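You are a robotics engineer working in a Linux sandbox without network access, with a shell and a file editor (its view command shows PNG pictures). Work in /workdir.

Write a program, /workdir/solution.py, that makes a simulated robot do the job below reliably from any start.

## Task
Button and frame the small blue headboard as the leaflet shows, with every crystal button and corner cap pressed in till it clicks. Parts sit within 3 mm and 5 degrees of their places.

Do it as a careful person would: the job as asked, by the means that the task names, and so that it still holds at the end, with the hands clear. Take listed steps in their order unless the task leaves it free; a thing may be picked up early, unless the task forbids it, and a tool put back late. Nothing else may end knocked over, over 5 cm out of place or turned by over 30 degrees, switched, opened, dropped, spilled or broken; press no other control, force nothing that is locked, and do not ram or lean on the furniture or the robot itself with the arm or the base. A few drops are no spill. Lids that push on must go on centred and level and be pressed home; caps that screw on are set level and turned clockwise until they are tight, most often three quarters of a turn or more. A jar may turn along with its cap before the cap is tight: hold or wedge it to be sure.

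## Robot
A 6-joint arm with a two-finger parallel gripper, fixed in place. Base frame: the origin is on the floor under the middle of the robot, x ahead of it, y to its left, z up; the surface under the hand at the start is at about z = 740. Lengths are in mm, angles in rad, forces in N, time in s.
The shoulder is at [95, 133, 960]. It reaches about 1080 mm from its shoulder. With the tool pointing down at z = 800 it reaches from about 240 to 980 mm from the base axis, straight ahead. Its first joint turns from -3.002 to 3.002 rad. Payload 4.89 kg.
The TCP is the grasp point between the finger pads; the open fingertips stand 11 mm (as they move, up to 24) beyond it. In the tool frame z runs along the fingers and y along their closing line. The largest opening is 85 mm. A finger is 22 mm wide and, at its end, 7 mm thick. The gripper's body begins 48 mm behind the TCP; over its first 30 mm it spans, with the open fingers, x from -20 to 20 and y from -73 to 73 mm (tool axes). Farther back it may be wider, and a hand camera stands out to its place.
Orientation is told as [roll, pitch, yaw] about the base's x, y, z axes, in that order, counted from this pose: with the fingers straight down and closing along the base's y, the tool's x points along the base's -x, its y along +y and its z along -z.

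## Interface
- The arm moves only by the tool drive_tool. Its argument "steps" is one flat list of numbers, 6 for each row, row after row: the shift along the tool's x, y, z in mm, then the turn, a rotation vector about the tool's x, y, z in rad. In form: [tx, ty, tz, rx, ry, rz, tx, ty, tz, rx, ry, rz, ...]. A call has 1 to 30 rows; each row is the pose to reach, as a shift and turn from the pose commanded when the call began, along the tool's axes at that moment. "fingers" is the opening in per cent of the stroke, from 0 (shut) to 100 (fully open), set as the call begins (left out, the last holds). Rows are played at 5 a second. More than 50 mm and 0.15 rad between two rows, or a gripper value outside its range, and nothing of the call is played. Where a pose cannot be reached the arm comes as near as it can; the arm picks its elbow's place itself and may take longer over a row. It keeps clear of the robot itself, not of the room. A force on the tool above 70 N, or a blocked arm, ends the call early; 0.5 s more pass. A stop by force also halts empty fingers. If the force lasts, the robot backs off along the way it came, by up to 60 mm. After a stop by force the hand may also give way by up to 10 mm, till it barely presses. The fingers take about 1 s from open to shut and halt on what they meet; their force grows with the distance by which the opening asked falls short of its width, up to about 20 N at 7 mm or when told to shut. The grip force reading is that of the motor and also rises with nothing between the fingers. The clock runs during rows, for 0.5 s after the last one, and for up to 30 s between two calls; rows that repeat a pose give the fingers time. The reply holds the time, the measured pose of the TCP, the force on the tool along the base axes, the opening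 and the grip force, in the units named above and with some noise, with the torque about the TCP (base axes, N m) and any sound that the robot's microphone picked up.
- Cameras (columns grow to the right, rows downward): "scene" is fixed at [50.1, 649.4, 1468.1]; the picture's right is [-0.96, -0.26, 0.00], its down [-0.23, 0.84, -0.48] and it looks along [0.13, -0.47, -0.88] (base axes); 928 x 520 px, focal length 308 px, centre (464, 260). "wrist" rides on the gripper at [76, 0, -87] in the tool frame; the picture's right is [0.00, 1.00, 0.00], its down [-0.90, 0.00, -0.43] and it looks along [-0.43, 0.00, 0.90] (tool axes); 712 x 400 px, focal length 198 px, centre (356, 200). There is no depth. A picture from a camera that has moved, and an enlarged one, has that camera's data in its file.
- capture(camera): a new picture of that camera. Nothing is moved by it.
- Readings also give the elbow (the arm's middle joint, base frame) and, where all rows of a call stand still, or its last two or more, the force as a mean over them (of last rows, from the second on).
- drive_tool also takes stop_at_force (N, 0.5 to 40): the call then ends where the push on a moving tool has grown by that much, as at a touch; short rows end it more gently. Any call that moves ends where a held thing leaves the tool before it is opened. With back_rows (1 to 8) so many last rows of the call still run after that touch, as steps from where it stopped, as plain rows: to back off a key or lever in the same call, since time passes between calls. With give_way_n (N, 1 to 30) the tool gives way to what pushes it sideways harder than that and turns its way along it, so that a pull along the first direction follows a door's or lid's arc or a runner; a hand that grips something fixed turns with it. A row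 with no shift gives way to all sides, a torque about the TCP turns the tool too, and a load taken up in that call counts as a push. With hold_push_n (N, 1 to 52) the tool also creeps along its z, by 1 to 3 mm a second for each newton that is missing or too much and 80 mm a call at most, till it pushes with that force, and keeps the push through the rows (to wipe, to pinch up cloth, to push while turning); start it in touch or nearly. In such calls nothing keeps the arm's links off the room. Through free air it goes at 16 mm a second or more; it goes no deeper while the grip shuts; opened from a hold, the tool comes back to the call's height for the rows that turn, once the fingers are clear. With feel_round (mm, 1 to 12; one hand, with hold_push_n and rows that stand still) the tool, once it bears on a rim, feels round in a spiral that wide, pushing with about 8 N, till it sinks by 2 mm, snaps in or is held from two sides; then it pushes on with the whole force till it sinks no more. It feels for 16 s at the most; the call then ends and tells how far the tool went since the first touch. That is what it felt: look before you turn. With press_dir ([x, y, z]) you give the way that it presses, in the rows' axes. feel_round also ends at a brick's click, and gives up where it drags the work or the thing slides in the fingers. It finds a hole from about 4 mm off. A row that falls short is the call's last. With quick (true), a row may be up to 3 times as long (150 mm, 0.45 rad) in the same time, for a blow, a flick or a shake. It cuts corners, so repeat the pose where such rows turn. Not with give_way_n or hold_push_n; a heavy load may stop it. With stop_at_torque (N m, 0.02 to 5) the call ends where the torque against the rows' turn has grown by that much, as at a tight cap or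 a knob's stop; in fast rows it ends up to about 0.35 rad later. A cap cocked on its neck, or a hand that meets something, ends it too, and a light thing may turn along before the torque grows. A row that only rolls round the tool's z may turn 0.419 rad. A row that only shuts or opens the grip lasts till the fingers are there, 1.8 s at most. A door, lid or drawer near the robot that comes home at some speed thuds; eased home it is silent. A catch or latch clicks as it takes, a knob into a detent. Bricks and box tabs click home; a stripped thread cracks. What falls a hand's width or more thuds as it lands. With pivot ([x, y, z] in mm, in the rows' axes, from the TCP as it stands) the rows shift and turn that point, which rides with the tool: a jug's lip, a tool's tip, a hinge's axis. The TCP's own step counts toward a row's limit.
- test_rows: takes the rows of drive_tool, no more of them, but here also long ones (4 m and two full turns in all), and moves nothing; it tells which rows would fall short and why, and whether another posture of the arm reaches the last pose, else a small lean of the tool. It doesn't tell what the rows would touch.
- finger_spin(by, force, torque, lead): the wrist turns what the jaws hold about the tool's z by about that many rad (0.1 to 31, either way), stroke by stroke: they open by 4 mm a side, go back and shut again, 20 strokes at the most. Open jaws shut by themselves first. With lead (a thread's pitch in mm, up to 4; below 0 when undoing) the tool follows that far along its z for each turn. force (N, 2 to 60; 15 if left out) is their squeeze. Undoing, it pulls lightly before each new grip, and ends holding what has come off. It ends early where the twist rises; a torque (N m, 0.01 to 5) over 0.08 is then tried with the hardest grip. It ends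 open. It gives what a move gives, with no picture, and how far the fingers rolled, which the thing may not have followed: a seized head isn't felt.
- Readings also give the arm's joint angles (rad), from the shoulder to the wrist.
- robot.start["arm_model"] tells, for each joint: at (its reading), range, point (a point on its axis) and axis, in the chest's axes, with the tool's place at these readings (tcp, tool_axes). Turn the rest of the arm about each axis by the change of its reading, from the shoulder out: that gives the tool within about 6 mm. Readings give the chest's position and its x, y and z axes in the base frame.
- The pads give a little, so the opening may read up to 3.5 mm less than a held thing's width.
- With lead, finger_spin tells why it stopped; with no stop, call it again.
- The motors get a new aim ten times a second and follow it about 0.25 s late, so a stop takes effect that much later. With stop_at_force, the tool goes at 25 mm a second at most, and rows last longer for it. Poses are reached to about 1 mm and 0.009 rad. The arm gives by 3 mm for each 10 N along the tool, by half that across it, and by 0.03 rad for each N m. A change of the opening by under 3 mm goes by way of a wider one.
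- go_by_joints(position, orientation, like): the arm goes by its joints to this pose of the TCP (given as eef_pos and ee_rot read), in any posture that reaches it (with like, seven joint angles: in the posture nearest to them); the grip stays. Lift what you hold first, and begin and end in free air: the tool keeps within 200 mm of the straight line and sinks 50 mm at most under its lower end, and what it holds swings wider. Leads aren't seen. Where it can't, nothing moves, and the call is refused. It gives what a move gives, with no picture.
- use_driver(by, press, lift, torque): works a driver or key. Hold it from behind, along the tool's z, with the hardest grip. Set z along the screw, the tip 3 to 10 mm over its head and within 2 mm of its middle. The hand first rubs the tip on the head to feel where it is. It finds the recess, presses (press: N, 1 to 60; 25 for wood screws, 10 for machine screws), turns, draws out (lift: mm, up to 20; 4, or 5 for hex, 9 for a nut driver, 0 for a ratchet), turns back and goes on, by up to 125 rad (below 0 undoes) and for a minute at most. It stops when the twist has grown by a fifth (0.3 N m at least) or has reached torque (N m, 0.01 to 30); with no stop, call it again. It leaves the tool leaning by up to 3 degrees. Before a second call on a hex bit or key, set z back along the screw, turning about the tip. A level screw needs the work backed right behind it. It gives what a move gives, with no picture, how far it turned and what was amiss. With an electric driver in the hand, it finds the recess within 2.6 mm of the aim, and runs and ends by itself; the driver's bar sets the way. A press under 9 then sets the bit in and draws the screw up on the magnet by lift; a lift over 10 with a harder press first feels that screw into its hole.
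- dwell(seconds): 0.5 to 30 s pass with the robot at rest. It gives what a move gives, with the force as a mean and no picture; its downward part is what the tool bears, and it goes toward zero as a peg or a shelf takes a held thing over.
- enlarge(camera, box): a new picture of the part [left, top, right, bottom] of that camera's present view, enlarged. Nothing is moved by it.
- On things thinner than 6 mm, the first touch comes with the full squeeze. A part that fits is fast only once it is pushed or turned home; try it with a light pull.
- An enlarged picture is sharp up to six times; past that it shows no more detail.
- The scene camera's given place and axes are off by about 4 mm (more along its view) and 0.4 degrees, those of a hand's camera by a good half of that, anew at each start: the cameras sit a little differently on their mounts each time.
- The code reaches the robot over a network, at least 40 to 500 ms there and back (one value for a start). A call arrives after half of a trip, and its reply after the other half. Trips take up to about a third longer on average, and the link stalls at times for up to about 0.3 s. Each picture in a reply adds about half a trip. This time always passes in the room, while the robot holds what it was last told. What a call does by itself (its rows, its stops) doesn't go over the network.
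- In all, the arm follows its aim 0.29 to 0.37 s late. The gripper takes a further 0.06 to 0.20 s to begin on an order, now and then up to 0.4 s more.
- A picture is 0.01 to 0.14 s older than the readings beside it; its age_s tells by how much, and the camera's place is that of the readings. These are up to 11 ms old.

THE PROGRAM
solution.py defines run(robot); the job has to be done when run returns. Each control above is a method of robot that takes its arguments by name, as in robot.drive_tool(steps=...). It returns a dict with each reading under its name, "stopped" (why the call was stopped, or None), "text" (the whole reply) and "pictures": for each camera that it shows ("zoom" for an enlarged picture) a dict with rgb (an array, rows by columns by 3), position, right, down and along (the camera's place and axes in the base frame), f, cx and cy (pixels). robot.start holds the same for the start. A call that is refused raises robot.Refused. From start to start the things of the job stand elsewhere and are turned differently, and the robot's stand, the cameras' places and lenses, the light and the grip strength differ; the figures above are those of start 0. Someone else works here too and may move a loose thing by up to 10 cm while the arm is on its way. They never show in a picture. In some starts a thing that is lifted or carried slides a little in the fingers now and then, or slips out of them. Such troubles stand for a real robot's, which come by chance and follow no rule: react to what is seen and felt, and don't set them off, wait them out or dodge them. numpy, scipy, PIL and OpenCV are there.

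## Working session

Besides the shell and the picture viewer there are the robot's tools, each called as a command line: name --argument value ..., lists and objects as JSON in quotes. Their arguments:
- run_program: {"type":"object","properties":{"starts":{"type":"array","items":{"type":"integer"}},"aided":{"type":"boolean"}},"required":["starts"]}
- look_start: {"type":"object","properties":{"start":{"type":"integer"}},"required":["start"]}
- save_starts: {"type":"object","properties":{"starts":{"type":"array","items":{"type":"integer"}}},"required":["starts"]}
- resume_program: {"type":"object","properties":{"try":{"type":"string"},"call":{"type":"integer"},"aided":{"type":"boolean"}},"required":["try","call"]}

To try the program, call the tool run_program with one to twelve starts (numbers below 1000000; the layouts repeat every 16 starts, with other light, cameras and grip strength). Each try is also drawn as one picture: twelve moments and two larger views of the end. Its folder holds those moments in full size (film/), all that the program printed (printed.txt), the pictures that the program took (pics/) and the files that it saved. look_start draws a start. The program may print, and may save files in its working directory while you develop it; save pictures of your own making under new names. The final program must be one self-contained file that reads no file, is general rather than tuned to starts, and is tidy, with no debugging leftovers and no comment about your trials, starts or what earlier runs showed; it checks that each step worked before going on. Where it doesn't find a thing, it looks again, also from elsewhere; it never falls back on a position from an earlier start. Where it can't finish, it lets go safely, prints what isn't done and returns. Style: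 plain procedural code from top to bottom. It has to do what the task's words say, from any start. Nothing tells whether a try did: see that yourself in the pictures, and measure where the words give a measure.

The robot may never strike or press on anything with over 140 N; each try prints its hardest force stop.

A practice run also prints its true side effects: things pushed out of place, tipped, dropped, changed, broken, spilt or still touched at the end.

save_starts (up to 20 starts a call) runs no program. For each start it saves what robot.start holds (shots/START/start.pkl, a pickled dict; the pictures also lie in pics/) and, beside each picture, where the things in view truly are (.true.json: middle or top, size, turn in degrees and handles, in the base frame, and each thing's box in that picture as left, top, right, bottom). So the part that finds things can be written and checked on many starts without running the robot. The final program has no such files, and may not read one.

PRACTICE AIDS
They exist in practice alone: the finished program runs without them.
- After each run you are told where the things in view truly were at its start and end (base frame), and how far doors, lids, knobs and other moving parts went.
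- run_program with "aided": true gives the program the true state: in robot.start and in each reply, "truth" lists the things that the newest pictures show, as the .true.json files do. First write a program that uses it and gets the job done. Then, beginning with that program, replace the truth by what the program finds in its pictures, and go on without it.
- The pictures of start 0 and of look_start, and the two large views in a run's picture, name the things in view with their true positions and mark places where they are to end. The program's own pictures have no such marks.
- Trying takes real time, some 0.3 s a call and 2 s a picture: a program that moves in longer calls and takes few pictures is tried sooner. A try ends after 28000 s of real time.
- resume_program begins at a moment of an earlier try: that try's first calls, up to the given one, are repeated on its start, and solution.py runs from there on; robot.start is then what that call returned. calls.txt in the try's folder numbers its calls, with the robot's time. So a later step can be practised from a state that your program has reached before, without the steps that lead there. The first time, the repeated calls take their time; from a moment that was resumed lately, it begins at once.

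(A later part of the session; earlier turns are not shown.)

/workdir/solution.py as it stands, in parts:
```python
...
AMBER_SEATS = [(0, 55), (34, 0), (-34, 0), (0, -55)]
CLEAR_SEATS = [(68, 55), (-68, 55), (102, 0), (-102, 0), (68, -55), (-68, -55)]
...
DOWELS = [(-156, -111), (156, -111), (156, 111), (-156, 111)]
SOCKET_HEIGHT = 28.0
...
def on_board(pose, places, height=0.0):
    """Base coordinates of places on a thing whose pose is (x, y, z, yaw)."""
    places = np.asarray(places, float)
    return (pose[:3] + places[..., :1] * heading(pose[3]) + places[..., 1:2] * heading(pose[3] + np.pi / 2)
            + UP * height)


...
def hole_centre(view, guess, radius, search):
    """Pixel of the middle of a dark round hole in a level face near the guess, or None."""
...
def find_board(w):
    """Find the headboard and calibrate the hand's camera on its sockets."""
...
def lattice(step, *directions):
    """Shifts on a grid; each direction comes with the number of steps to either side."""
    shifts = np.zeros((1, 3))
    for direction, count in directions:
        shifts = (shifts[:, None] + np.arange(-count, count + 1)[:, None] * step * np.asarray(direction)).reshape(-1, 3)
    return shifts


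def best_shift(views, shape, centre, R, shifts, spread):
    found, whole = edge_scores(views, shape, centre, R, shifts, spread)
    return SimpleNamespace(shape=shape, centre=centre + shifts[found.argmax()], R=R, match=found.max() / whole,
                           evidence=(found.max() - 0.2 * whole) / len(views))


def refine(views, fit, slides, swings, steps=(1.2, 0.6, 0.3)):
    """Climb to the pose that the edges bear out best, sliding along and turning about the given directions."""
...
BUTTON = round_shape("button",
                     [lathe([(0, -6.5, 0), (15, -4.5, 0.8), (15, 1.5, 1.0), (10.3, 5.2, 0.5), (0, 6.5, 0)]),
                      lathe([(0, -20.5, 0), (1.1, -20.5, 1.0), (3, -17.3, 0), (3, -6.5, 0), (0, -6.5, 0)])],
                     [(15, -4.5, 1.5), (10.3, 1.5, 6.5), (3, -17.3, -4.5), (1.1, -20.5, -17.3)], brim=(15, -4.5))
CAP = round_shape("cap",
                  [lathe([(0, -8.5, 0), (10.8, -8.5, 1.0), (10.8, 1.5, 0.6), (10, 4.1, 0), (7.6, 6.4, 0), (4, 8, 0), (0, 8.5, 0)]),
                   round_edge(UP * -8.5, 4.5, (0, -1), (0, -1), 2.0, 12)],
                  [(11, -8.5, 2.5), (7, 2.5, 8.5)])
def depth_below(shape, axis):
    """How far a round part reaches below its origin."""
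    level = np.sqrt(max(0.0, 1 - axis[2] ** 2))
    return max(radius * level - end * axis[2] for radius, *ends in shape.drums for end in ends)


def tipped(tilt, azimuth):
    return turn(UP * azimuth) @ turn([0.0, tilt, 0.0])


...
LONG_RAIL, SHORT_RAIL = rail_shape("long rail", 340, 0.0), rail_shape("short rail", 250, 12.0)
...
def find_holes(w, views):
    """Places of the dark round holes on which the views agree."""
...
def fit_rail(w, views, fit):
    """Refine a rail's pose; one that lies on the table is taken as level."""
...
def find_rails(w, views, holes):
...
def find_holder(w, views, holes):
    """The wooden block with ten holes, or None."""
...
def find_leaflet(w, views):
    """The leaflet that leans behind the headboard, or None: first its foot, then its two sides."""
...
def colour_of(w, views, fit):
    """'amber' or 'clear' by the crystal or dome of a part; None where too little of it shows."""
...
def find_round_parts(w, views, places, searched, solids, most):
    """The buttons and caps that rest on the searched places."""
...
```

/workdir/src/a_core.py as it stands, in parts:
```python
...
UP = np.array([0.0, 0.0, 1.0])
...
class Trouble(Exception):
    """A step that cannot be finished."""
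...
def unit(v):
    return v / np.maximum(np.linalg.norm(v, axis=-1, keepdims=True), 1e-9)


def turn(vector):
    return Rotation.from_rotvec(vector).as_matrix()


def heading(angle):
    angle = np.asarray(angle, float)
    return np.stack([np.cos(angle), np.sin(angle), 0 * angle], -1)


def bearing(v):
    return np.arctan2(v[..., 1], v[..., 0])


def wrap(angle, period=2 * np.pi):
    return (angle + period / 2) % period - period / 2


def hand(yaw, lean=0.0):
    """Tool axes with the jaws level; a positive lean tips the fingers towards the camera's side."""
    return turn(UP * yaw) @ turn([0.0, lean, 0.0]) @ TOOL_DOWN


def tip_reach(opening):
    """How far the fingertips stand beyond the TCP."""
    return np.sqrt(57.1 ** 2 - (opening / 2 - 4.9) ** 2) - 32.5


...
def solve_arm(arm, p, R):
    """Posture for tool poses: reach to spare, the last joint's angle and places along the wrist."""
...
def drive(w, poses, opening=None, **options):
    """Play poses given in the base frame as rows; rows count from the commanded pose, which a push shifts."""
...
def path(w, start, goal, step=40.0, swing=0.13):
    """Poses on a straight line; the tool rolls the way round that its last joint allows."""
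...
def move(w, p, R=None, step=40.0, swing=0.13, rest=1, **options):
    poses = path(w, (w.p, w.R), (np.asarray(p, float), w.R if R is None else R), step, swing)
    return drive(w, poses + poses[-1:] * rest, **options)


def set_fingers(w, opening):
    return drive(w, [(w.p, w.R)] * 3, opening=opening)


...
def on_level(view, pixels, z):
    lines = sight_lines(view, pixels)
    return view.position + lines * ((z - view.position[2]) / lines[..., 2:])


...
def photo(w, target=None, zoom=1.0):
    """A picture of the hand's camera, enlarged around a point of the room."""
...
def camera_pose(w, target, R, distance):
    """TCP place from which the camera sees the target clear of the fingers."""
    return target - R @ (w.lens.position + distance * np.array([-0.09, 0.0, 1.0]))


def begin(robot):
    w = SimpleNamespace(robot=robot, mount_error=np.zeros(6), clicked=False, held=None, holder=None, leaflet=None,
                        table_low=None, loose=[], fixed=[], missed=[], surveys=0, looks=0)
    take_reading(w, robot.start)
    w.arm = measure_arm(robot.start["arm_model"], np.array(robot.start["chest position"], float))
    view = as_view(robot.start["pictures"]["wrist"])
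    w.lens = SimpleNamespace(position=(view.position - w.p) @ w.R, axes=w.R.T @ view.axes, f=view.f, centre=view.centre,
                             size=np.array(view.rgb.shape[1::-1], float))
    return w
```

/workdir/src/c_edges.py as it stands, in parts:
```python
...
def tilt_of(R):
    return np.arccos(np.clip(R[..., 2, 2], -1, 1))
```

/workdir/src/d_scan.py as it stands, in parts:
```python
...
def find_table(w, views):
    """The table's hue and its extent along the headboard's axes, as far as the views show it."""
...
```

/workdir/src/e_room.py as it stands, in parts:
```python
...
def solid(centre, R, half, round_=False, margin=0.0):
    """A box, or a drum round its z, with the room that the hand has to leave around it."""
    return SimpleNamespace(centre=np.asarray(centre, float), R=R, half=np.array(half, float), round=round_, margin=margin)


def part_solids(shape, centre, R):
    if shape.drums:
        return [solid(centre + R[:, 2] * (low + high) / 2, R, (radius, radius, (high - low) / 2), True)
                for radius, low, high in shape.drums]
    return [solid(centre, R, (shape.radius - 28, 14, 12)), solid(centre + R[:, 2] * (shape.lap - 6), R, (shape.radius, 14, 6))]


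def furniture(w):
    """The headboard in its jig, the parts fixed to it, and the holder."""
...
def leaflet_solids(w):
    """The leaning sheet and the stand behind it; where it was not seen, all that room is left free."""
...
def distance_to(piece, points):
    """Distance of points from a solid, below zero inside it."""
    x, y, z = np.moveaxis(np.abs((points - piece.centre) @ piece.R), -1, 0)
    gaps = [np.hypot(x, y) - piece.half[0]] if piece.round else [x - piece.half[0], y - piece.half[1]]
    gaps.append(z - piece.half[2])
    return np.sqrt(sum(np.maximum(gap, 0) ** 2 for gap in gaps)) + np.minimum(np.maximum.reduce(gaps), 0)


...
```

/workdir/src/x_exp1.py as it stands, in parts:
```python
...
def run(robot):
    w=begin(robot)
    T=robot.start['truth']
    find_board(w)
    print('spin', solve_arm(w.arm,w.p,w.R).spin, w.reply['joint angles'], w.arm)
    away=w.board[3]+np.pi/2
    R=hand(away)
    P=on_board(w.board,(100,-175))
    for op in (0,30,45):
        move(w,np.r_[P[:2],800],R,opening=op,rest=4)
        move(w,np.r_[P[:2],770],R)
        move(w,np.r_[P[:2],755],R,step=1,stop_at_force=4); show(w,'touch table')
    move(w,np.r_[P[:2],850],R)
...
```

```bash
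cd /workdir && cat >> src/e_room.py <<'E'


def solids_of(parts):
    return [piece for part in parts for piece in part_solids(part.shape, part.centre, part.R)]


def standing_solids(w):
    """All that is not a loose part, with whatever may stand behind and beside the table."""
    solids = furniture(w) + leaflet_solids(w)
    if w.table_low is not None:
        R = turn(UP * w.board[3])
        solids += [solid(on_board(w.board, (0, w.table_high[1] + 130), 300), R, (900, 100, 400)),
                   solid(on_board(w.board, (w.table_high[0] + 190, 0)), R, (100, 500, 200)),
                   solid(on_board(w.board, (w.table_low[0] - 250, 0)), R, (100, 500, 200))]
    return solids


def all_solids(w, but=None):
    return standing_solids(w) + solids_of([part for part in w.loose if part is not but])


def hand_balls(opening):
    """The hand as balls in the tool frame: x, y, z and radius."""
    tip, half = tip_reach(opening), opening / 2
    balls = [(0, y, -68, 24) for y in (-46, -23, 0, 23, 46)] + [(0, 0, z, 42) for z in (-110, -140, -170)]
    balls += [(0, 0, -205, 48), (0, 0, -242, 63), (74, 0, -98, 21), (85, 0, -102, 21), (55, 0, -115, 21),
              (-38, 0, -98, 24), (-38, 0, -112, 24)]
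    for side in (-1, 1):
        balls += [(x, side * (half + out), tip - back, 0) for x in (-11, -5.5, 0, 5.5, 11)
                  for out, back in ((0, 0), (7, 0), (0, 8), (13, 8), (0, 18), (13, 18), (0, 28), (13, 28))]
        balls += [(x, side * (half + out), tip - back, 11) for x in (-7, 7) for out, back in ((10, 40), (22, 50), (24, 62))]
    return np.array(balls, float)


def clearance(w, p, R, opening, solids, held=None):
    """For each of many tool poses, the least room between the hand, with what it holds, and the room's solids."""
    balls = hand_balls(opening)
    if held:
        points = held.offset + held.shape.edges[::5, :3] @ held.R.T
        balls = np.vstack([balls, np.c_[points, np.zeros(len(points))]])
    posture = solve_arm(w.arm, p, R)
    joints = np.stack([posture.knuckle, posture.knuckle - w.arm.side * posture.normal], 1)
    points = np.concatenate([p[:, None] + balls[:, :3] @ np.swapaxes(R, 1, 2), joints], 1)
    radii = np.r_[balls[:, 3], 66, 66]
    underside = points[..., 2] - radii
    room = underside.min(1) - w.table
    for piece in solids:
        near = underside.min(0) < piece.centre[2] + np.abs(piece.R[2]) @ piece.half + 40
        if near.any():
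            room = np.minimum(room, (distance_to(piece, points[:, near]) - radii[near]).min(1) - piece.margin)
    return room


def reachable(w, p, R, spare=12.0):
    posture = solve_arm(w.arm, p, R)
    return ((posture.spare > spare) & (np.abs(posture.spin) < w.arm.spin_limit - 0.08)
            & (np.linalg.norm((posture.wrist - w.arm.base)[..., :2], axis=-1) > 290))


def spin_change(w, p, R):
    return np.abs(solve_arm(w.arm, p, R).spin - solve_arm(w.arm, w.p, w.R).spin)


# ---------------------------------------------------------------- getting about

def arrived(w, p, R, slack=5.0):
    return np.linalg.norm(w.p - p) < slack and Rotation.from_matrix(w.R.T @ R).magnitude() < 0.01 * slack


def settle(w, p, R, step=25.0):
    """Go straight to a pose and take out what is left of the error."""
    for _ in range(4):
        if arrived(w, p, R, 0.5) or move(w, p, R, step, rest=0)["stopped"]:
            break


def travel(w, p, R, opening=None):
    """Go to a pose by the lowest way that is clear. Tells whether the hand got there."""
    solids, step = all_solids(w), 28.0 if w.held else 45.0
    back = -heading(w.board[3] + np.pi / 2)
    ways = [[(p, R)]]
    for pull in (0, 80, 160):
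        for rise in (0, 15, 35, 70, 130, 220):
            z = max(w.p[2], p[2]) + rise
            ways.append([(np.r_[w.p[:2], z] + back * pull, w.R), (np.r_[p[:2], z] + back * pull, R), (p, R)])
    best, most_room = None, -np.inf
    for way in ways:
        legs = [path(w, start, goal, step) for start, goal in zip([(w.p, w.R)] + way, way)]
        places, turns = map(np.array, zip(*legs[len(legs) // 2]))
        room = clearance(w, places, turns, max(w.opening, opening or 0), solids, w.held).min()
        if all(solve_arm(w.arm, *map(np.array, zip(*leg))).spare.min() > 3 for leg in legs) and room > most_room:
            best, most_room = sum(legs, []), room
        if most_room > 9:
            break
    note('travel', round(most_room), len(best or [])) if most_room < 9 else None #DBG
    if most_room < 0:
        return False
    drive(w, best + best[-1:], opening)
    note('NOT ARRIVED', (w.p-p).round(1), w.reply['stopped'], w.reply['joint angles']) if not arrived(w, p, R) else None #DBG
    return arrived(w, p, R)


def pose_above(w, place_of, target, yaw, opening):
    """The most upright pose that is reachable and clear; place_of gives the TCP's place for the tool's axes."""
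    across = np.cross(UP, unit((w.arm.base - target) * [1, 1, 0]))
    choices = sorted(((lean, swing) for lean in np.arange(0, 0.9, 0.05) for swing in np.arange(-7, 8) * 0.4),
                     key=lambda choice: choice[0] + 0.25 * abs(choice[1]))
    R = np.array([turn(across * lean) @ hand(yaw + swing) for lean, swing in choices])
    p = np.array([place_of(axes) for axes in R])
    good = reachable(w, p, R, 20) & (clearance(w, p, R, opening, all_solids(w)) > 8)
    return (p[good.argmax()], R[good.argmax()]) if good.any() else None


def look_from(w, target, distance, zoom, yaw, side=0.0):
    """Picture of a place from above, a little from the side; an empty list where the arm cannot get there."""
    pose = pose_above(w, lambda R: camera_pose(w, target, R, distance) + R[:, 1] * side, target, yaw, 60)
    if not (pose and travel(w, *pose, opening=60)):
        return []
    return [photo(w, target, zoom)]
E
cat > src/f_look.py <<'E'


# ---------------------------------------------------------------- looking for the parts

def search_grid(w, middle, half):
    """A grid along the headboard's axes, and which of its places lie on the table and off the leaflet."""
    grid = middle + np.dstack(np.meshgrid(*[np.arange(-reach, reach + 1, 2.5) for reach in half]))
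    places = on_board(w.board, grid, -SOCKET_HEIGHT)
    searched = np.all((grid > w.table_low - 25) & (grid < w.table_high + 25), -1)
    for piece in leaflet_solids(w) if w.leaflet else []:
        searched &= distance_to(piece, places + UP * 12) > 4
    return places, searched


def board_place(w, point):
    return ((point - w.board[:3]) @ turn(UP * w.board[3]))[:2]


def survey(w):
    """Look over the whole table, each time from other places, and list what lies on it."""
    away, views = w.board[3] + np.pi / 2, []
    shift = [(0, 0), (70, 35), (-70, -30), (35, 70)][w.surveys % 4]
    w.surveys += 1
    columns = np.arange(-550, 551, 220) * (1 if board_place(w, w.p)[0] < 0 else -1)
    for count, u in enumerate(columns):
        for v in (-120, 130)[::(-1) ** count]:
            views += look_from(w, on_board(w.board, np.add((u, v), shift), -SOCKET_HEIGHT), 400, 2.8, away)
    if len(views) < 4:
        raise Trouble("the table cannot be looked over")
    if w.table_low is None:
        find_table(w, views)
    holes = find_holes(w, views)
    w.holder = find_holder(w, views, holes) or w.holder
    w.leaflet = w.leaflet or find_leaflet(w, views)
    w.loose = find_rails(w, views, holes)
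    places, searched = search_grid(w, (w.table_low + w.table_high) / 2, (w.table_high - w.table_low) / 2 + 25)
    w.loose += find_round_parts(w, views, places, searched, 45)
    for part in w.loose:
        part.checked = False
    report_survey(w) #DBG


def look_closely(w, part):
    """Look at a listed part from near by. Gives the part as it lies now, or None where it is gone."""
    w.looks += 1
    w.loose = [other for other in w.loose if other is not part]
    if not part.shape.drums:
        yaw = w.board[3] + np.pi / 2 + wrap(bearing(part.R[:, 0]) - w.board[3] - np.pi / 2, np.pi)
        ends = part.centre + np.array([[-1], [1]]) * heading(yaw) * (part.shape.radius - 45)
        views = look_from(w, ends[0], 230, 2.5, yaw) + look_from(w, ends[1], 230, 2.5, yaw)
        found = [fit_rail(w, views, part)] if views else []
        found = [fit for fit in found if fit.match > 0.52]
        for fit in found:
            fit.colour, fit.checked = None, True
        w.loose += found
        report_look(w, part, found) #DBG
        return found[0] if found else None
    yaw = w.board[3] + np.pi / 2 + (0, 1.2, -1.2)[misses_at(w, part.centre) % 3]
    views = []
    for swing, side in ((0, -65), (0, 65), (0.9, 70)):
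        if len(views) < 2 or part.R[2, 2] < 0.95 or part.match < 0.5:
            views += look_from(w, part.centre, 200, 3, yaw + swing, side)
    if len(views) < 2:
        return None
    places, searched = search_grid(w, board_place(w, part.centre), (50, 50))
    found = find_round_parts(w, views, places, searched & (np.linalg.norm((places - part.centre)[..., :2], axis=-1) < 50), 6)
    for fit in found:
        fit.checked = True
    w.loose = [other for other in w.loose if not other.shape.drums or np.linalg.norm((other.centre - part.centre)[:2]) > 44
               and all(np.linalg.norm(other.centre - fit.centre) > 17 for fit in found)] + found
    report_look(w, part, found) #DBG
    return min([fit for fit in found if np.linalg.norm((fit.centre - part.centre)[:2]) < 30],
               key=lambda fit: np.linalg.norm(fit.centre - part.centre), default=None)


def misses_at(w, place):
    return sum(np.linalg.norm((miss.place - place)[:2]) < 20 for miss in w.missed)


def note_miss(w, place, R=None):
    w.missed.append(SimpleNamespace(place=place, R=R))
E
cat > src/g_grasp.py <<'E'


# ---------------------------------------------------------------- planning grasps and placings

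def grasps_of(w, part, rough):
    """Tool poses that hold a part, with their openings and costs; rough ones close any way across a round part."""
    shape, axis = part.shape, part.R[:, 2]
    leans, alongs, depth = np.radians(np.arange(-60, 61, 5)), [0.0], 4.0
    if not shape.drums:
        jaws, hold, alongs = [part.R[:, 1], -part.R[:, 1]], part.centre + axis * 4, np.array([0, -12, 12, -25, 25, -40, 40])
    elif rough:
        jaws, hold, leans, depth = heading(w.board[3] + np.arange(24) * np.pi / 12), part.centre, leans[6:-6:3], 7.0
    else:
        level = unit(np.cross(UP, axis)) if abs(axis[2]) < 0.999 else heading(w.board[3])
        jaws = [jaw for jaw in turn(axis * np.arange(24)[:, None] * np.pi / 12) @ level if abs(jaw[2]) < 0.42]
        hold, depth = (part.centre - axis * 1.5, 4.0) if shape is BUTTON else (part.centre - axis * 3.5, 2.5)
    y, lean = np.repeat(jaws, len(leans), 0), np.tile(leans, len(jaws))
    z = np.einsum("nij,nj->ni", turn(y * lean[:, None]), unit(y * y[:, 2:] - UP))
    x = np.cross(y, z)
    tips = hold + z * depth
    askew = np.arccos(np.clip(-z @ axis, -1, 1))
    cost = askew ** 2 * (not rough) + 0.5 * lean ** 2 + 1.5 * np.abs(y[:, 2])
    if shape.drums:
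        # Slide the pads towards the part's head, then as far up as the surface beneath them asks.
        floor = max(w.table, part.centre[2] - depth_below(shape, axis))
        upward = x * np.where(x[:, 2:] < 0, -1, 1)
        lowest = tips[:, 2] - 11 * upward[:, 2] - (shape.radius + 12) * np.abs(y[:, 2])
        slide = np.maximum(np.clip(8 * upward @ axis, -5, 5) * (askew < 1.2), (floor + 1.6 - lowest) / (upward[:, 2] + 0.02))
        tips = tips + upward * np.minimum(slide, 6.5)[:, None]
    R = np.stack([x, y, z], -1)
    p = tips - z * tip_reach(shape.width)
    choices = [(p + along * part.R[:, 0], R, np.full(len(p), shape.width + extra), cost + abs(along) / 60 + price)
               for along in alongs for extra, price in ((12 + 4 * rough, 0.0), (5, 0.35))]
    return map(np.concatenate, zip(*choices))


def held_by(part, p, R):
    """A part's pose in the tool frame; a round part's own turn is counted from the jaws' line."""
    inside = R.T @ part.R
    if part.shape.drums:
        x = unit(np.cross([0, 1, 1e-3], inside[:, 2]))
        inside = np.stack([x, np.cross(inside[:, 2], x), inside[:, 2]], 1)
    return SimpleNamespace(shape=part.shape, colour=part.colour, offset=(part.centre - p) @ R, R=inside)


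def tool_for(held, centre, orientation):
    """The tool's pose that brings a held part to a place."""
    R = orientation @ held.R.T
    return centre - R @ held.offset, R


def plan_placing(w, held, job, solids):
    """How the held part is to be turned over its place, and how far above home the fingers must stop; or None."""
    count = 24 if held.shape.drums else 2
    orientations = turn(UP * np.arange(count)[:, None] * 2 * np.pi / count) @ job.R
    p, R = tool_for(held, job.centre, orientations)
    if R[0, 2, 2] > -np.cos(np.radians(46)):
        return None
    opening = held.shape.width + 9
    stop = np.full(count, np.inf)
    for height in np.arange(min(job.entry - 6, 14), -0.5, -1.0):
        stop[clearance(w, p + UP * height, R, opening, solids) > 0.3] = height
    good = np.isfinite(stop) & reachable(w, p, R) & reachable(w, p + UP * (job.entry + 22), R)
    if not good.any():
        return None
    room = clearance(w, p + UP * (stop[good].min() + 8), R, opening, solids)
    cost = (np.where(good, stop, np.inf) * 0.1 + np.exp(-room.clip(0) / 4) + 0.04 * spin_change(w, p, R)
            + np.exp(-solve_arm(w.arm, p, R).spare.clip(0) / 30))
    return SimpleNamespace(orientation=orientations[cost.argmin()], stop=stop[cost.argmin()])


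def plan_grasp(w, part, solids, job=None, rough=False):
    """The best clear grasp, if possible one from which the part can go straight to its place; or None."""
    p, R, opening, cost = grasps_of(w, part, rough)
    good = reachable(w, p, R) & reachable(w, p - 50 * R[:, :, 2], R) & reachable(w, p + 55 * UP, R, 4)
    for miss in w.missed:
        if miss.R is not None and np.linalg.norm(miss.place - part.centre) < 12:
            cost = cost + 0.6 * (np.einsum("nij,ij->n", R, miss.R) > 2.9)
    room = np.full(len(p), -1.0)
    near = [piece for piece in solids if distance_to(piece, part.centre) < (420 if piece.half[2] > 40 else 170)]
    for width in np.unique(opening[good]):
        some = good & (opening == width)
        room[some] = np.minimum(clearance(w, p[some], R[some], width, near) + 0.6,
                                clearance(w, p[some] - 20 * R[some, :, 2], R[some], width, near))
    cost = cost + 0.6 * np.exp(-room.clip(0) / 3) + 0.02 * spin_change(w, p, R)
    grasps = [SimpleNamespace(p=p[k], R=R[k], opening=opening[k], rough=rough, direct=False, room=room[k])
              for k in np.argsort(cost) if room[k] > 1.4]
    tried = set()
    for grasp in grasps if job and not rough else []:
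        held = held_by(part, grasp.p, grasp.R)
        kind = tuple(np.round(np.r_[held.R[:, 2] * 20, held.offset / 4]))
        if kind not in tried and len(tried) < 40:
            tried.add(kind)
            if plan_placing(w, held, job, solids):
                grasp.direct = True
                return grasp
    return grasps[0] if grasps else None


def plan_laying(w, held):
    """Where and how to lay the held part down on free table, as near to upright as the hand allows; or None."""
    solids = all_solids(w)
    grid = np.dstack(np.meshgrid(*[np.arange(low + 60, high - 60, 20) for low, high in zip(w.table_low, w.table_high)]))
    spots = on_board(w.board, grid.reshape(-1, 2), -SOCKET_HEIGHT)
    inside = np.minimum(grid - w.table_low, w.table_high - grid).min(-1).ravel()
    free = np.min([distance_to(piece, spots + UP * 8) for piece in solids], 0)
    reach = np.linalg.norm((spots - w.arm.base)[:, :2], axis=1)
    merit = (np.minimum(np.minimum(free, inside - 15), 100) - 0.05 * np.linalg.norm(spots - w.p, axis=1)
             - 0.3 * np.maximum(reach - 800, 0) - 0.3 * np.maximum(480 - reach, 0)
             - 30 * np.array([misses_at(w, spot) for spot in spots]))
    tilts = {BUTTON.name: {0: 0.0, 50: 0.1, 60: 0.25, 70: 0.4, 90: 1.0, 135: 2.0, 180: 3.0},
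             CAP.name: {0: 0.0, 20: 0.5, 90: 1.5, 180: 3.0}}.get(held.shape.name, {0: 0.0})
    choices = [(tipped(np.radians(tilt * sign), w.board[3] + yaw), price) for tilt, price in tilts.items()
               for sign in (1, -1) for yaw in np.arange(24) * np.pi / 12]
    orientations, prices = map(np.array, zip(*choices))
    depths = np.array([depth_below(held.shape, R[:, 2]) if held.shape.drums else 12.0 for R in orientations])
    plans = []
    for spot in spots[np.argsort(-merit)[:6 if held.shape.drums else 150]]:
        p, R = tool_for(held, spot + UP * (depths[:, None] + 0.8), orientations)
        drop = np.maximum(1.2 - clearance(w, p, R, held.shape.width + 12, []), 0)
        p = p + UP * drop[:, None]
        room = clearance(w, p + UP * 8, R, held.shape.width + 12, solids, held)
        outward = np.abs(R[:, :, 2] @ unit((spot - w.arm.base) * [1, 1, 0]))
        cost = prices + 0.45 * np.arccos(np.clip(-R[:, 2, 2], -1, 1)) ** 2 + 0.1 * drop + 0.3 * outward + 0.02 * spin_change(w, p, R)
        good = (drop < 6) & (room > 7) & (R[:, 2, 2] < -0.48) & reachable(w, p, R) & reachable(w, p - 60 * R[:, :, 2], R)
        if good.any():
            k = np.where(good, cost, np.inf).argmin()
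            plans.append(SimpleNamespace(p=p[k], R=R[k], cost=cost[k] + 0.03 * len(plans), orientation=orientations[k]))
        if len(plans) > 5:
            break
    return min(plans, key=lambda plan: plan.cost, default=None)
E
cat > src/h_act.py <<'E'


# ---------------------------------------------------------------- picking and laying down

def touch(w, p, R, force, step=3.0):
    """Go straight towards a pose till the tool meets the given force."""
    move(w, p, R, step, rest=0, stop_at_force=force)


def holding(w):
    """Whether the part is still between the fingers."""
    if w.held and (w.opening < w.held.width - 6 or "left the tool" in (w.reply["stopped"] or "")):
        note('SLIPPED', w.held.shape.name, w.p.round(), w.opening, w.reply['stopped']) #DBG
        w.held, w.lost = None, True
    return w.held is not None


def held_part(w):
    return SimpleNamespace(shape=w.held.shape, colour=w.held.colour, centre=w.p + w.R @ w.held.offset, R=w.R @ w.held.R,
                           match=0.6, checked=False)


def let_go(w):
    """Open the fingers a little and draw the hand back."""
    set_fingers(w, max(w.opening, 20) + 9)
    w.held = None
    move(w, w.p - w.R[:, 2] * 32 + UP * 8, step=10)


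def pick(w, part, grasp):
    """Take a part and lift it. Tells whether it is in the fingers."""
    p, R = grasp.p, grasp.R
    if not travel(w, p - R[:, 2] * 50, R, grasp.opening):
        return False
    if part.shape.drums:
        settle(w, p - R[:, 2] * 50, R)
        view = photo(w, part.centre, 5)
        seen = refine([view], part, [R[:, 1], unit(np.cross(R[:, 1], view.position - part.centre))], [], (1.0, 0.5, 0.25))
        note('  hover', round(seen.match, 2), ((seen.centre - part.centre) @ R).round(1)) #DBG
        if seen.match < 0.2:
            return False
        shift = np.clip(seen.centre - part.centre, -2.5, 2.5) * [1, 1, 0]
        p, part.centre = p + shift, part.centre + shift
    settle(w, p - R[:, 2] * 24, R)
    touch(w, p, R, 4, 4.0)
    if not w.reply["stopped"]:
        settle(w, p, R)
    note('  down', ((w.p - p) @ R).round(1), w.force, bool(w.reply['stopped'])) #DBG
    if np.linalg.norm(w.p - p) < 4:
        set_fingers(w, 0)
        note('  grip', w.opening, w.force) #DBG
        if w.opening > 9:
            w.held = held_by(part, w.p, w.R)
            w.held.offset[1] = 0.0
            w.held.width = w.opening
            w.held.square = not grasp.rough and abs(w.opening - part.shape.width) < 2
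            w.loose = [other for other in w.loose if other is not part]
            move(w, w.p + UP * np.clip(w.table + 57 + part.shape.foot - part.centre[2], 25, 55), step=12)
            return holding(w)
        set_fingers(w, grasp.opening)
    move(w, p - R[:, 2] * 50, R, step=12)
    return False


def lay_down(w):
    """Lay the held part on a free place of the table."""
    for _ in range(3):
        plan = plan_laying(w, w.held)
        if not plan:
            break
        note('  lay', board_place(w, plan.p).round(), 'tilt', np.degrees(tilt_of(plan.orientation)).round(), 'lean', np.degrees(np.arccos(-plan.R[2,2])).round()) #DBG
        there = travel(w, plan.p + UP * 50, plan.R)
        if there and holding(w):
            settle(w, plan.p + UP * 14, plan.R, 12)
        if there and holding(w):
            touch(w, plan.p, plan.R, 2.5, 2.0)
        if not holding(w):
            return
        if there:
            part = held_part(w)
            let_go(w)
            w.loose.append(part)
            return
        note_miss(w, plan.p)
    raise Trouble("there is no free place to lay a part down")


# ---------------------------------------------------------------- fitting a part

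def check_hold(w, job):
    """See how a round part sits in the fingers. Tells whether it was made out, and is of the right colour."""
    part = held_part(w)
    view = photo(w, part.centre - UP * 8, 4)
    x, y, z = w.R.T
    fits = [best_shift([view], part.shape, part.centre, turn(y * pitch) @ part.R, lattice(0.8, (x, 9), (z, 9)), 0.6)
            for pitch in sorted(np.arange(-6, 7) * 0.08, key=abs)]
    fits = [refine([view], fit, w.R.T, fit.R.T[:2], (0.6, 0.3, 0.15))
            for fit in fits[:1] + sorted(fits[1:], key=lambda fit: -fit.evidence)[:2]]
    fit = max(fits, key=lambda fit: fit.evidence * (1 - 0.3 * np.linalg.norm(fit.R[:, 2] - part.R[:, 2])))
    report_hold(w, part, fit, view, job) #DBG
    if fit.match < 0.3:
        return False
    w.held.offset, w.held.R = (fit.centre - w.p) @ w.R, w.R.T @ fit.R
    if part.shape is BUTTON:
        w.held.colour = colour_of(w, [view], fit) or w.held.colour
    return w.held.colour == job.colour


def insert(w, job):
    """Carry the held part to its place and lower it in. Tells whether it went in."""
    for nudge in job.nudges:
        plan = plan_placing(w, w.held, job, all_solids(w))
        if not plan:
            return False
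        p, R = tool_for(w.held, job.centre, plan.orientation)
        if not (travel(w, p + UP * (job.entry + 20), R) and holding(w)):
            return False
        if job.shape.drums:
            if not check_hold(w, job):
                return False
            plan = plan_placing(w, w.held, job, all_solids(w))
            if not plan:
                return False
        p, R = tool_for(w.held, job.centre + job.R[:, :2] @ nudge, plan.orientation)
        if Rotation.from_matrix(w.R.T @ R).magnitude() > 0.2:
            travel(w, p + UP * (job.entry + 20), R)
        settle(w, p + UP * (job.entry + 4), R, 10)
        if holding(w):
            touch(w, p + UP * plan.stop, R, 5, 2.0 if job.shape.drums else 3.0)
        if not holding(w):
            return False
        height = held_part(w).centre[2] - job.centre[2]
        note('  insert', nudge, 'height', height.round(1), 'stop', plan.stop, w.force, bool(w.reply['stopped']), w.clicked, 'lean', np.degrees(np.arccos(-R[2,2])).round()) #DBG
        if height < job.entry - 4.5:
            return True
        move(w, w.p + UP * 12, step=6)
        if not holding(w):
            return False
    return False


def press_home(w, job):
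    """Look whether the part stands in its place, and press it with the shut fingers. Tells whether it is home."""
    top = job.centre + UP * job.top
    pose = pose_above(w, lambda R: top + UP * 45 - R[:, 2] * tip_reach(0), top, bearing(-w.R[:, 0]), 20)
    if not (pose and travel(w, *pose, opening=0)):
        return False
    R = pose[1]
    if job.shape.drums:
        view = photo(w, job.centre, 5)
        fit = best_shift([view], job.shape, job.centre + UP * 5, job.R, lattice(0.8, (UP, 8), (R[:, 1], 2)), 0.6)
        fit = refine([view], fit, [UP, R[:, 1]], [], (0.5, 0.25))
        note('  seated', round(fit.match, 2), (fit.centre - job.centre).round(1)) #DBG
        if fit.match < 0.25:
            return False
    p = top - R[:, 2] * tip_reach(0)
    for force in (14, 26, 36) if job.shape.drums else (8, 16):
        settle(w, p + UP * 16, R)
        touch(w, p - UP * 14, R, force, 2.5)
        height, pressed = w.p[2] - p[2], bool(w.reply["stopped"])
        note('  press', force, 'height', height.round(1), w.force, pressed, w.clicked) #DBG
        home = pressed and -3.5 < height < 2.5
        if not pressed or home and (w.clicked or not job.shape.drums):
            break
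    move(w, p + UP * 45, R, step=15)
    return home and (w.clicked or height < 0.8 or not job.shape.drums)


def suits(part, job):
    return part.shape is job.shape and part.colour in (job.colour, None)


def next_part(w, job, doubt):
    """The listed part that is most likely to do; in doubt also one whose colour was only seen from afar."""
    def rank(part):
        return 2.0 * (part.colour != job.colour) + 0.1 * tilt_of(part.R) + 0.25 * misses_at(w, part.centre) - part.match

    parts = [part for part in w.loose if suits(part, job) or doubt and part.shape is job.shape and not part.checked]
    return min(parts, key=rank, default=None)


def in_the_way(w, part, job):
    """The loose part that keeps the hand from the best grasp of another one, or None."""
    grasp = plan_grasp(w, part, standing_solids(w), job)
    others = [other for other in w.loose if other is not part and misses_at(w, other.centre) < 3]
    if not (grasp and others):
        return None
    rooms = [clearance(w, grasp.p[None], grasp.R[None], grasp.opening, solids_of([other]))[0] for other in others]
    return others[np.argmin(rooms)] if min(rooms) < 1.5 else None


def on_the_place(w, job):
    """A loose part that lies where the job's part is to go, or None."""
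    span = job.centre + np.linspace(-1, 1, 15)[:, None] * job.R[:, 0] * job.shape.radius
    for part in w.loose:
        if part.centre[2] > w.table + 25 and min(distance_to(piece, span).min() for piece in solids_of([part])) < 22:
            return part


def move_aside(w, part):
    """Put a part elsewhere on the table, with whatever grasp there is."""
    solids = all_solids(w, part)
    grasp = plan_grasp(w, part, solids) or plan_grasp(w, part, solids, rough=True)
    if grasp and pick(w, part, grasp):
        lay_down(w)
    else:
        note_miss(w, part.centre, grasp and grasp.R)


def fit_part(w, job):
    """Find a part for a place and fit it there, whatever way it lies."""
    surveys = w.surveys
    for _ in range(24):
        part = next_part(w, job, w.surveys > surveys)
        if w.lost or part is None:
            if w.surveys > surveys + 4:
                break
            w.lost = False
            survey(w)
            continue
        stray = on_the_place(w, job)
        part = look_closely(w, stray or part)
        if part is None or not (stray or suits(part, job)):
            continue
        if not suits(part, job):
            move_aside(w, part)
            continue
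        grasp = plan_grasp(w, part, all_solids(w, part), job if part.colour == job.colour else None)
        report_grasp(w, part, grasp) #DBG
        if grasp is None:
            other = in_the_way(w, part, job)
            other = look_closely(w, other) if other else part
            if other:
                move_aside(w, other)
            continue
        if not pick(w, part, grasp):
            note_miss(w, part.centre, grasp.R)
            continue
        w.clicked = False
        if grasp.direct and w.held.square and insert(w, job):
            let_go(w)
            if press_home(w, job):
                w.fixed.append(job)
                return
            w.lost = True
        elif holding(w):
            lay_down(w)
    raise Trouble(f"no {job.name} could be fitted")


def list_jobs(w):
    """The leaflet's steps in their order. Entry is how far above home a part meets its socket or dowel."""
    ring = [(0, 0), (0, 0)] + [tuple(1.8 * heading(angle)[:2]) for angle in np.arange(5) * 2 * np.pi / 5]
    line = [(along, 0) for along in (0, 1.3, -1.3, 2.8, -2.8, 4.5, -4.5)]

    def job(shape, colour, place, yaw, height, top, entry):
        return SimpleNamespace(name=f"{colour or ''} {shape.name}".strip(), shape=shape, colour=colour, top=top, entry=entry,
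                               centre=on_board(w.board, place, height - SOCKET_HEIGHT), R=turn(UP * (w.board[3] + yaw)),
                               nudges=ring if shape.drums else line)

    return ([job(BUTTON, "amber", seat, 0, 34.5, 6.5, 14) for seat in AMBER_SEATS]
            + [job(BUTTON, "clear", seat, 0, 34.5, 6.5, 14) for seat in CLEAR_SEATS]
            + [job(LONG_RAIL, None, (0, v), 0, 24, 12, 34) for v in (111, -111)]
            + [job(SHORT_RAIL, None, (u, 0), np.pi / 2, 24, 12, 22) for u in (-156, 156)]
            + [job(CAP, None, dowel, 0, 44.5, 8.5, 10) for dowel in DOWELS])


def run(robot):
    w = begin(robot)
    try:
        find_board(w)
        survey(w)
        for job in list_jobs(w):
            note('JOB', len(w.fixed), job.name, w.reply['clock']) #DBG
            fit_part(w, job)
        print("The headboard is buttoned and framed.")
    except (Trouble, robot.Refused) as trouble:
        print(f"Not finished: {trouble}; {len(w.fixed)} of 18 parts are fitted.")
    move(w, w.p + UP * 80, opening=85)
E
cat > src/z_dev.py <<'E'


import time as _time, pickle as _pickle
_truth = {}
_t0 = _time.time()
def note(*a):
    print(*[str(x).replace('np.float64','') for x in a], flush=True)
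class _Spy:
    def __init__(s, robot): s.r = robot; s.start = robot.start; s.Refused = robot.Refused; s.n = 0
    def __getattr__(s, name):
        f = getattr(s.r, name)
        def call(**k):
            r = f(**k); s.n += 1
            if r.get('truth'):
                _truth['now'] = r['truth']; _truth.setdefault('all', []).extend(r['truth'])
            t = r['text']
            if 'heard' in t and 'snap' not in t: note('   HEARD', [l for l in t.split('\n') if 'heard' in l])
            if r['stopped'] and 'as much as was asked' not in r['stopped']: note('   STOP', s.n, r['stopped'][:100])
            return r
        return call
def _tc(f): return f.centre - (7 if f.shape is BUTTON else 0) * f.R[:, 2]
def _desc(w, f, pool):
    s = '%s%s %s t%d m%.2f' % ((f.colour or '?')[:2] if f.shape is BUTTON else '', f.shape.name[:3], board_place(w, f.centre).round().astype(int), np.degrees(tilt_of(f.R)), f.match)
    pool = [t for t in pool if any(k in t['name'] for k in ('crystal', 'cap', 'rail'))]
    if pool:
        t = min(pool[::-1], key=lambda t: np.linalg.norm(_tc(f) - t['centre'])); e = _tc(f) - t['centre']
        bad = np.linalg.norm(e) > 4 or abs(np.degrees(tilt_of(f.R)) - t['tilt']) > 12 or f.shape.name[:3] not in t['name'] or (f.colour or '') not in t['name']
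        s += (' FALSE' if np.linalg.norm(e) > 15 else ' WRONG(%s t%d %s)' % (t['name'][:6], t['tilt'], e.round(1))) if bad else ' e%s' % e.round(1)
    return s
def report_survey(w):
    pool = _truth.pop('all', [])
    note('SURVEY call', w.robot.n, 'table', w.table_low, w.table_high, 'holder', w.holder and board_place(w, w.holder.centre).round(), 'leaflet', w.leaflet and board_place(w, w.leaflet.centre).round())
    for f in w.loose: note('   ', _desc(w, f, pool), 'g%.2f' % getattr(f, 'glitter', 0))
    _pickle.dump(dict(board=w.board, err=w.mount_error, n=w.robot.n, truth=pool), open('survey%d.pkl' % w.surveys, 'wb'))
def report_look(w, part, found):
    pool = _truth.pop('all', [])
    note(' look', w.robot.n, board_place(w, part.centre).round(), ' | '.join(_desc(w, f, pool) for f in found))
def report_grasp(w, part, g):
    note('  grasp', g and ('direct' if g.direct else 'aside', 'lean %d T %d open %d room %.1f' % (np.degrees(np.arccos(min(1, -g.R[2, 2]))), np.degrees(np.arccos(np.clip(-g.R[:, 2] @ part.R[:, 2], -1, 1))), g.opening, g.room)))
def report_hold(w, part, fit, view, job):
    px = hole_centre(view, job.centre - UP * 6.5, 3.4, 3.0) if job.shape is BUTTON else None
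    note('  hold', w.robot.n, round(fit.match, 2), ((fit.centre - part.centre) @ w.R).round(1), np.degrees((fit.R[:, 2] - part.R[:, 2]) @ w.R).round(1), 'socket', px is not None and (on_level(view, px, w.board[2]) - job.centre)[:2].round(1), _desc(w, SimpleNamespace(**vars(fit), colour=part.colour), _truth.get('now', [])).split(' ', 1)[1])
_run = run
def run(robot):
    _run(_Spy(robot)); note('real', round(_time.time() - _t0), 'cpu', round(_time.process_time()))
E
sed -i 's/table_low=None, loose/lost=False, table_low=None, loose/' src/a_core.py
cat > mk.sh <<'E'
#!/bin/bash
cd /workdir
if [ "$1" = final ]; then cat src/[a-h]_*.py | grep -v '#DBG' > solution.py; else cat src/[a-h]_*.py src/z_dev.py $1 > solution.py; fi
python3 -c "import ast;ast.parse(open('solution.py').read())"
E
chmod +x mk.sh; ./mk.sh; wc -l solution.py
```

```text
1458 solution.py
```

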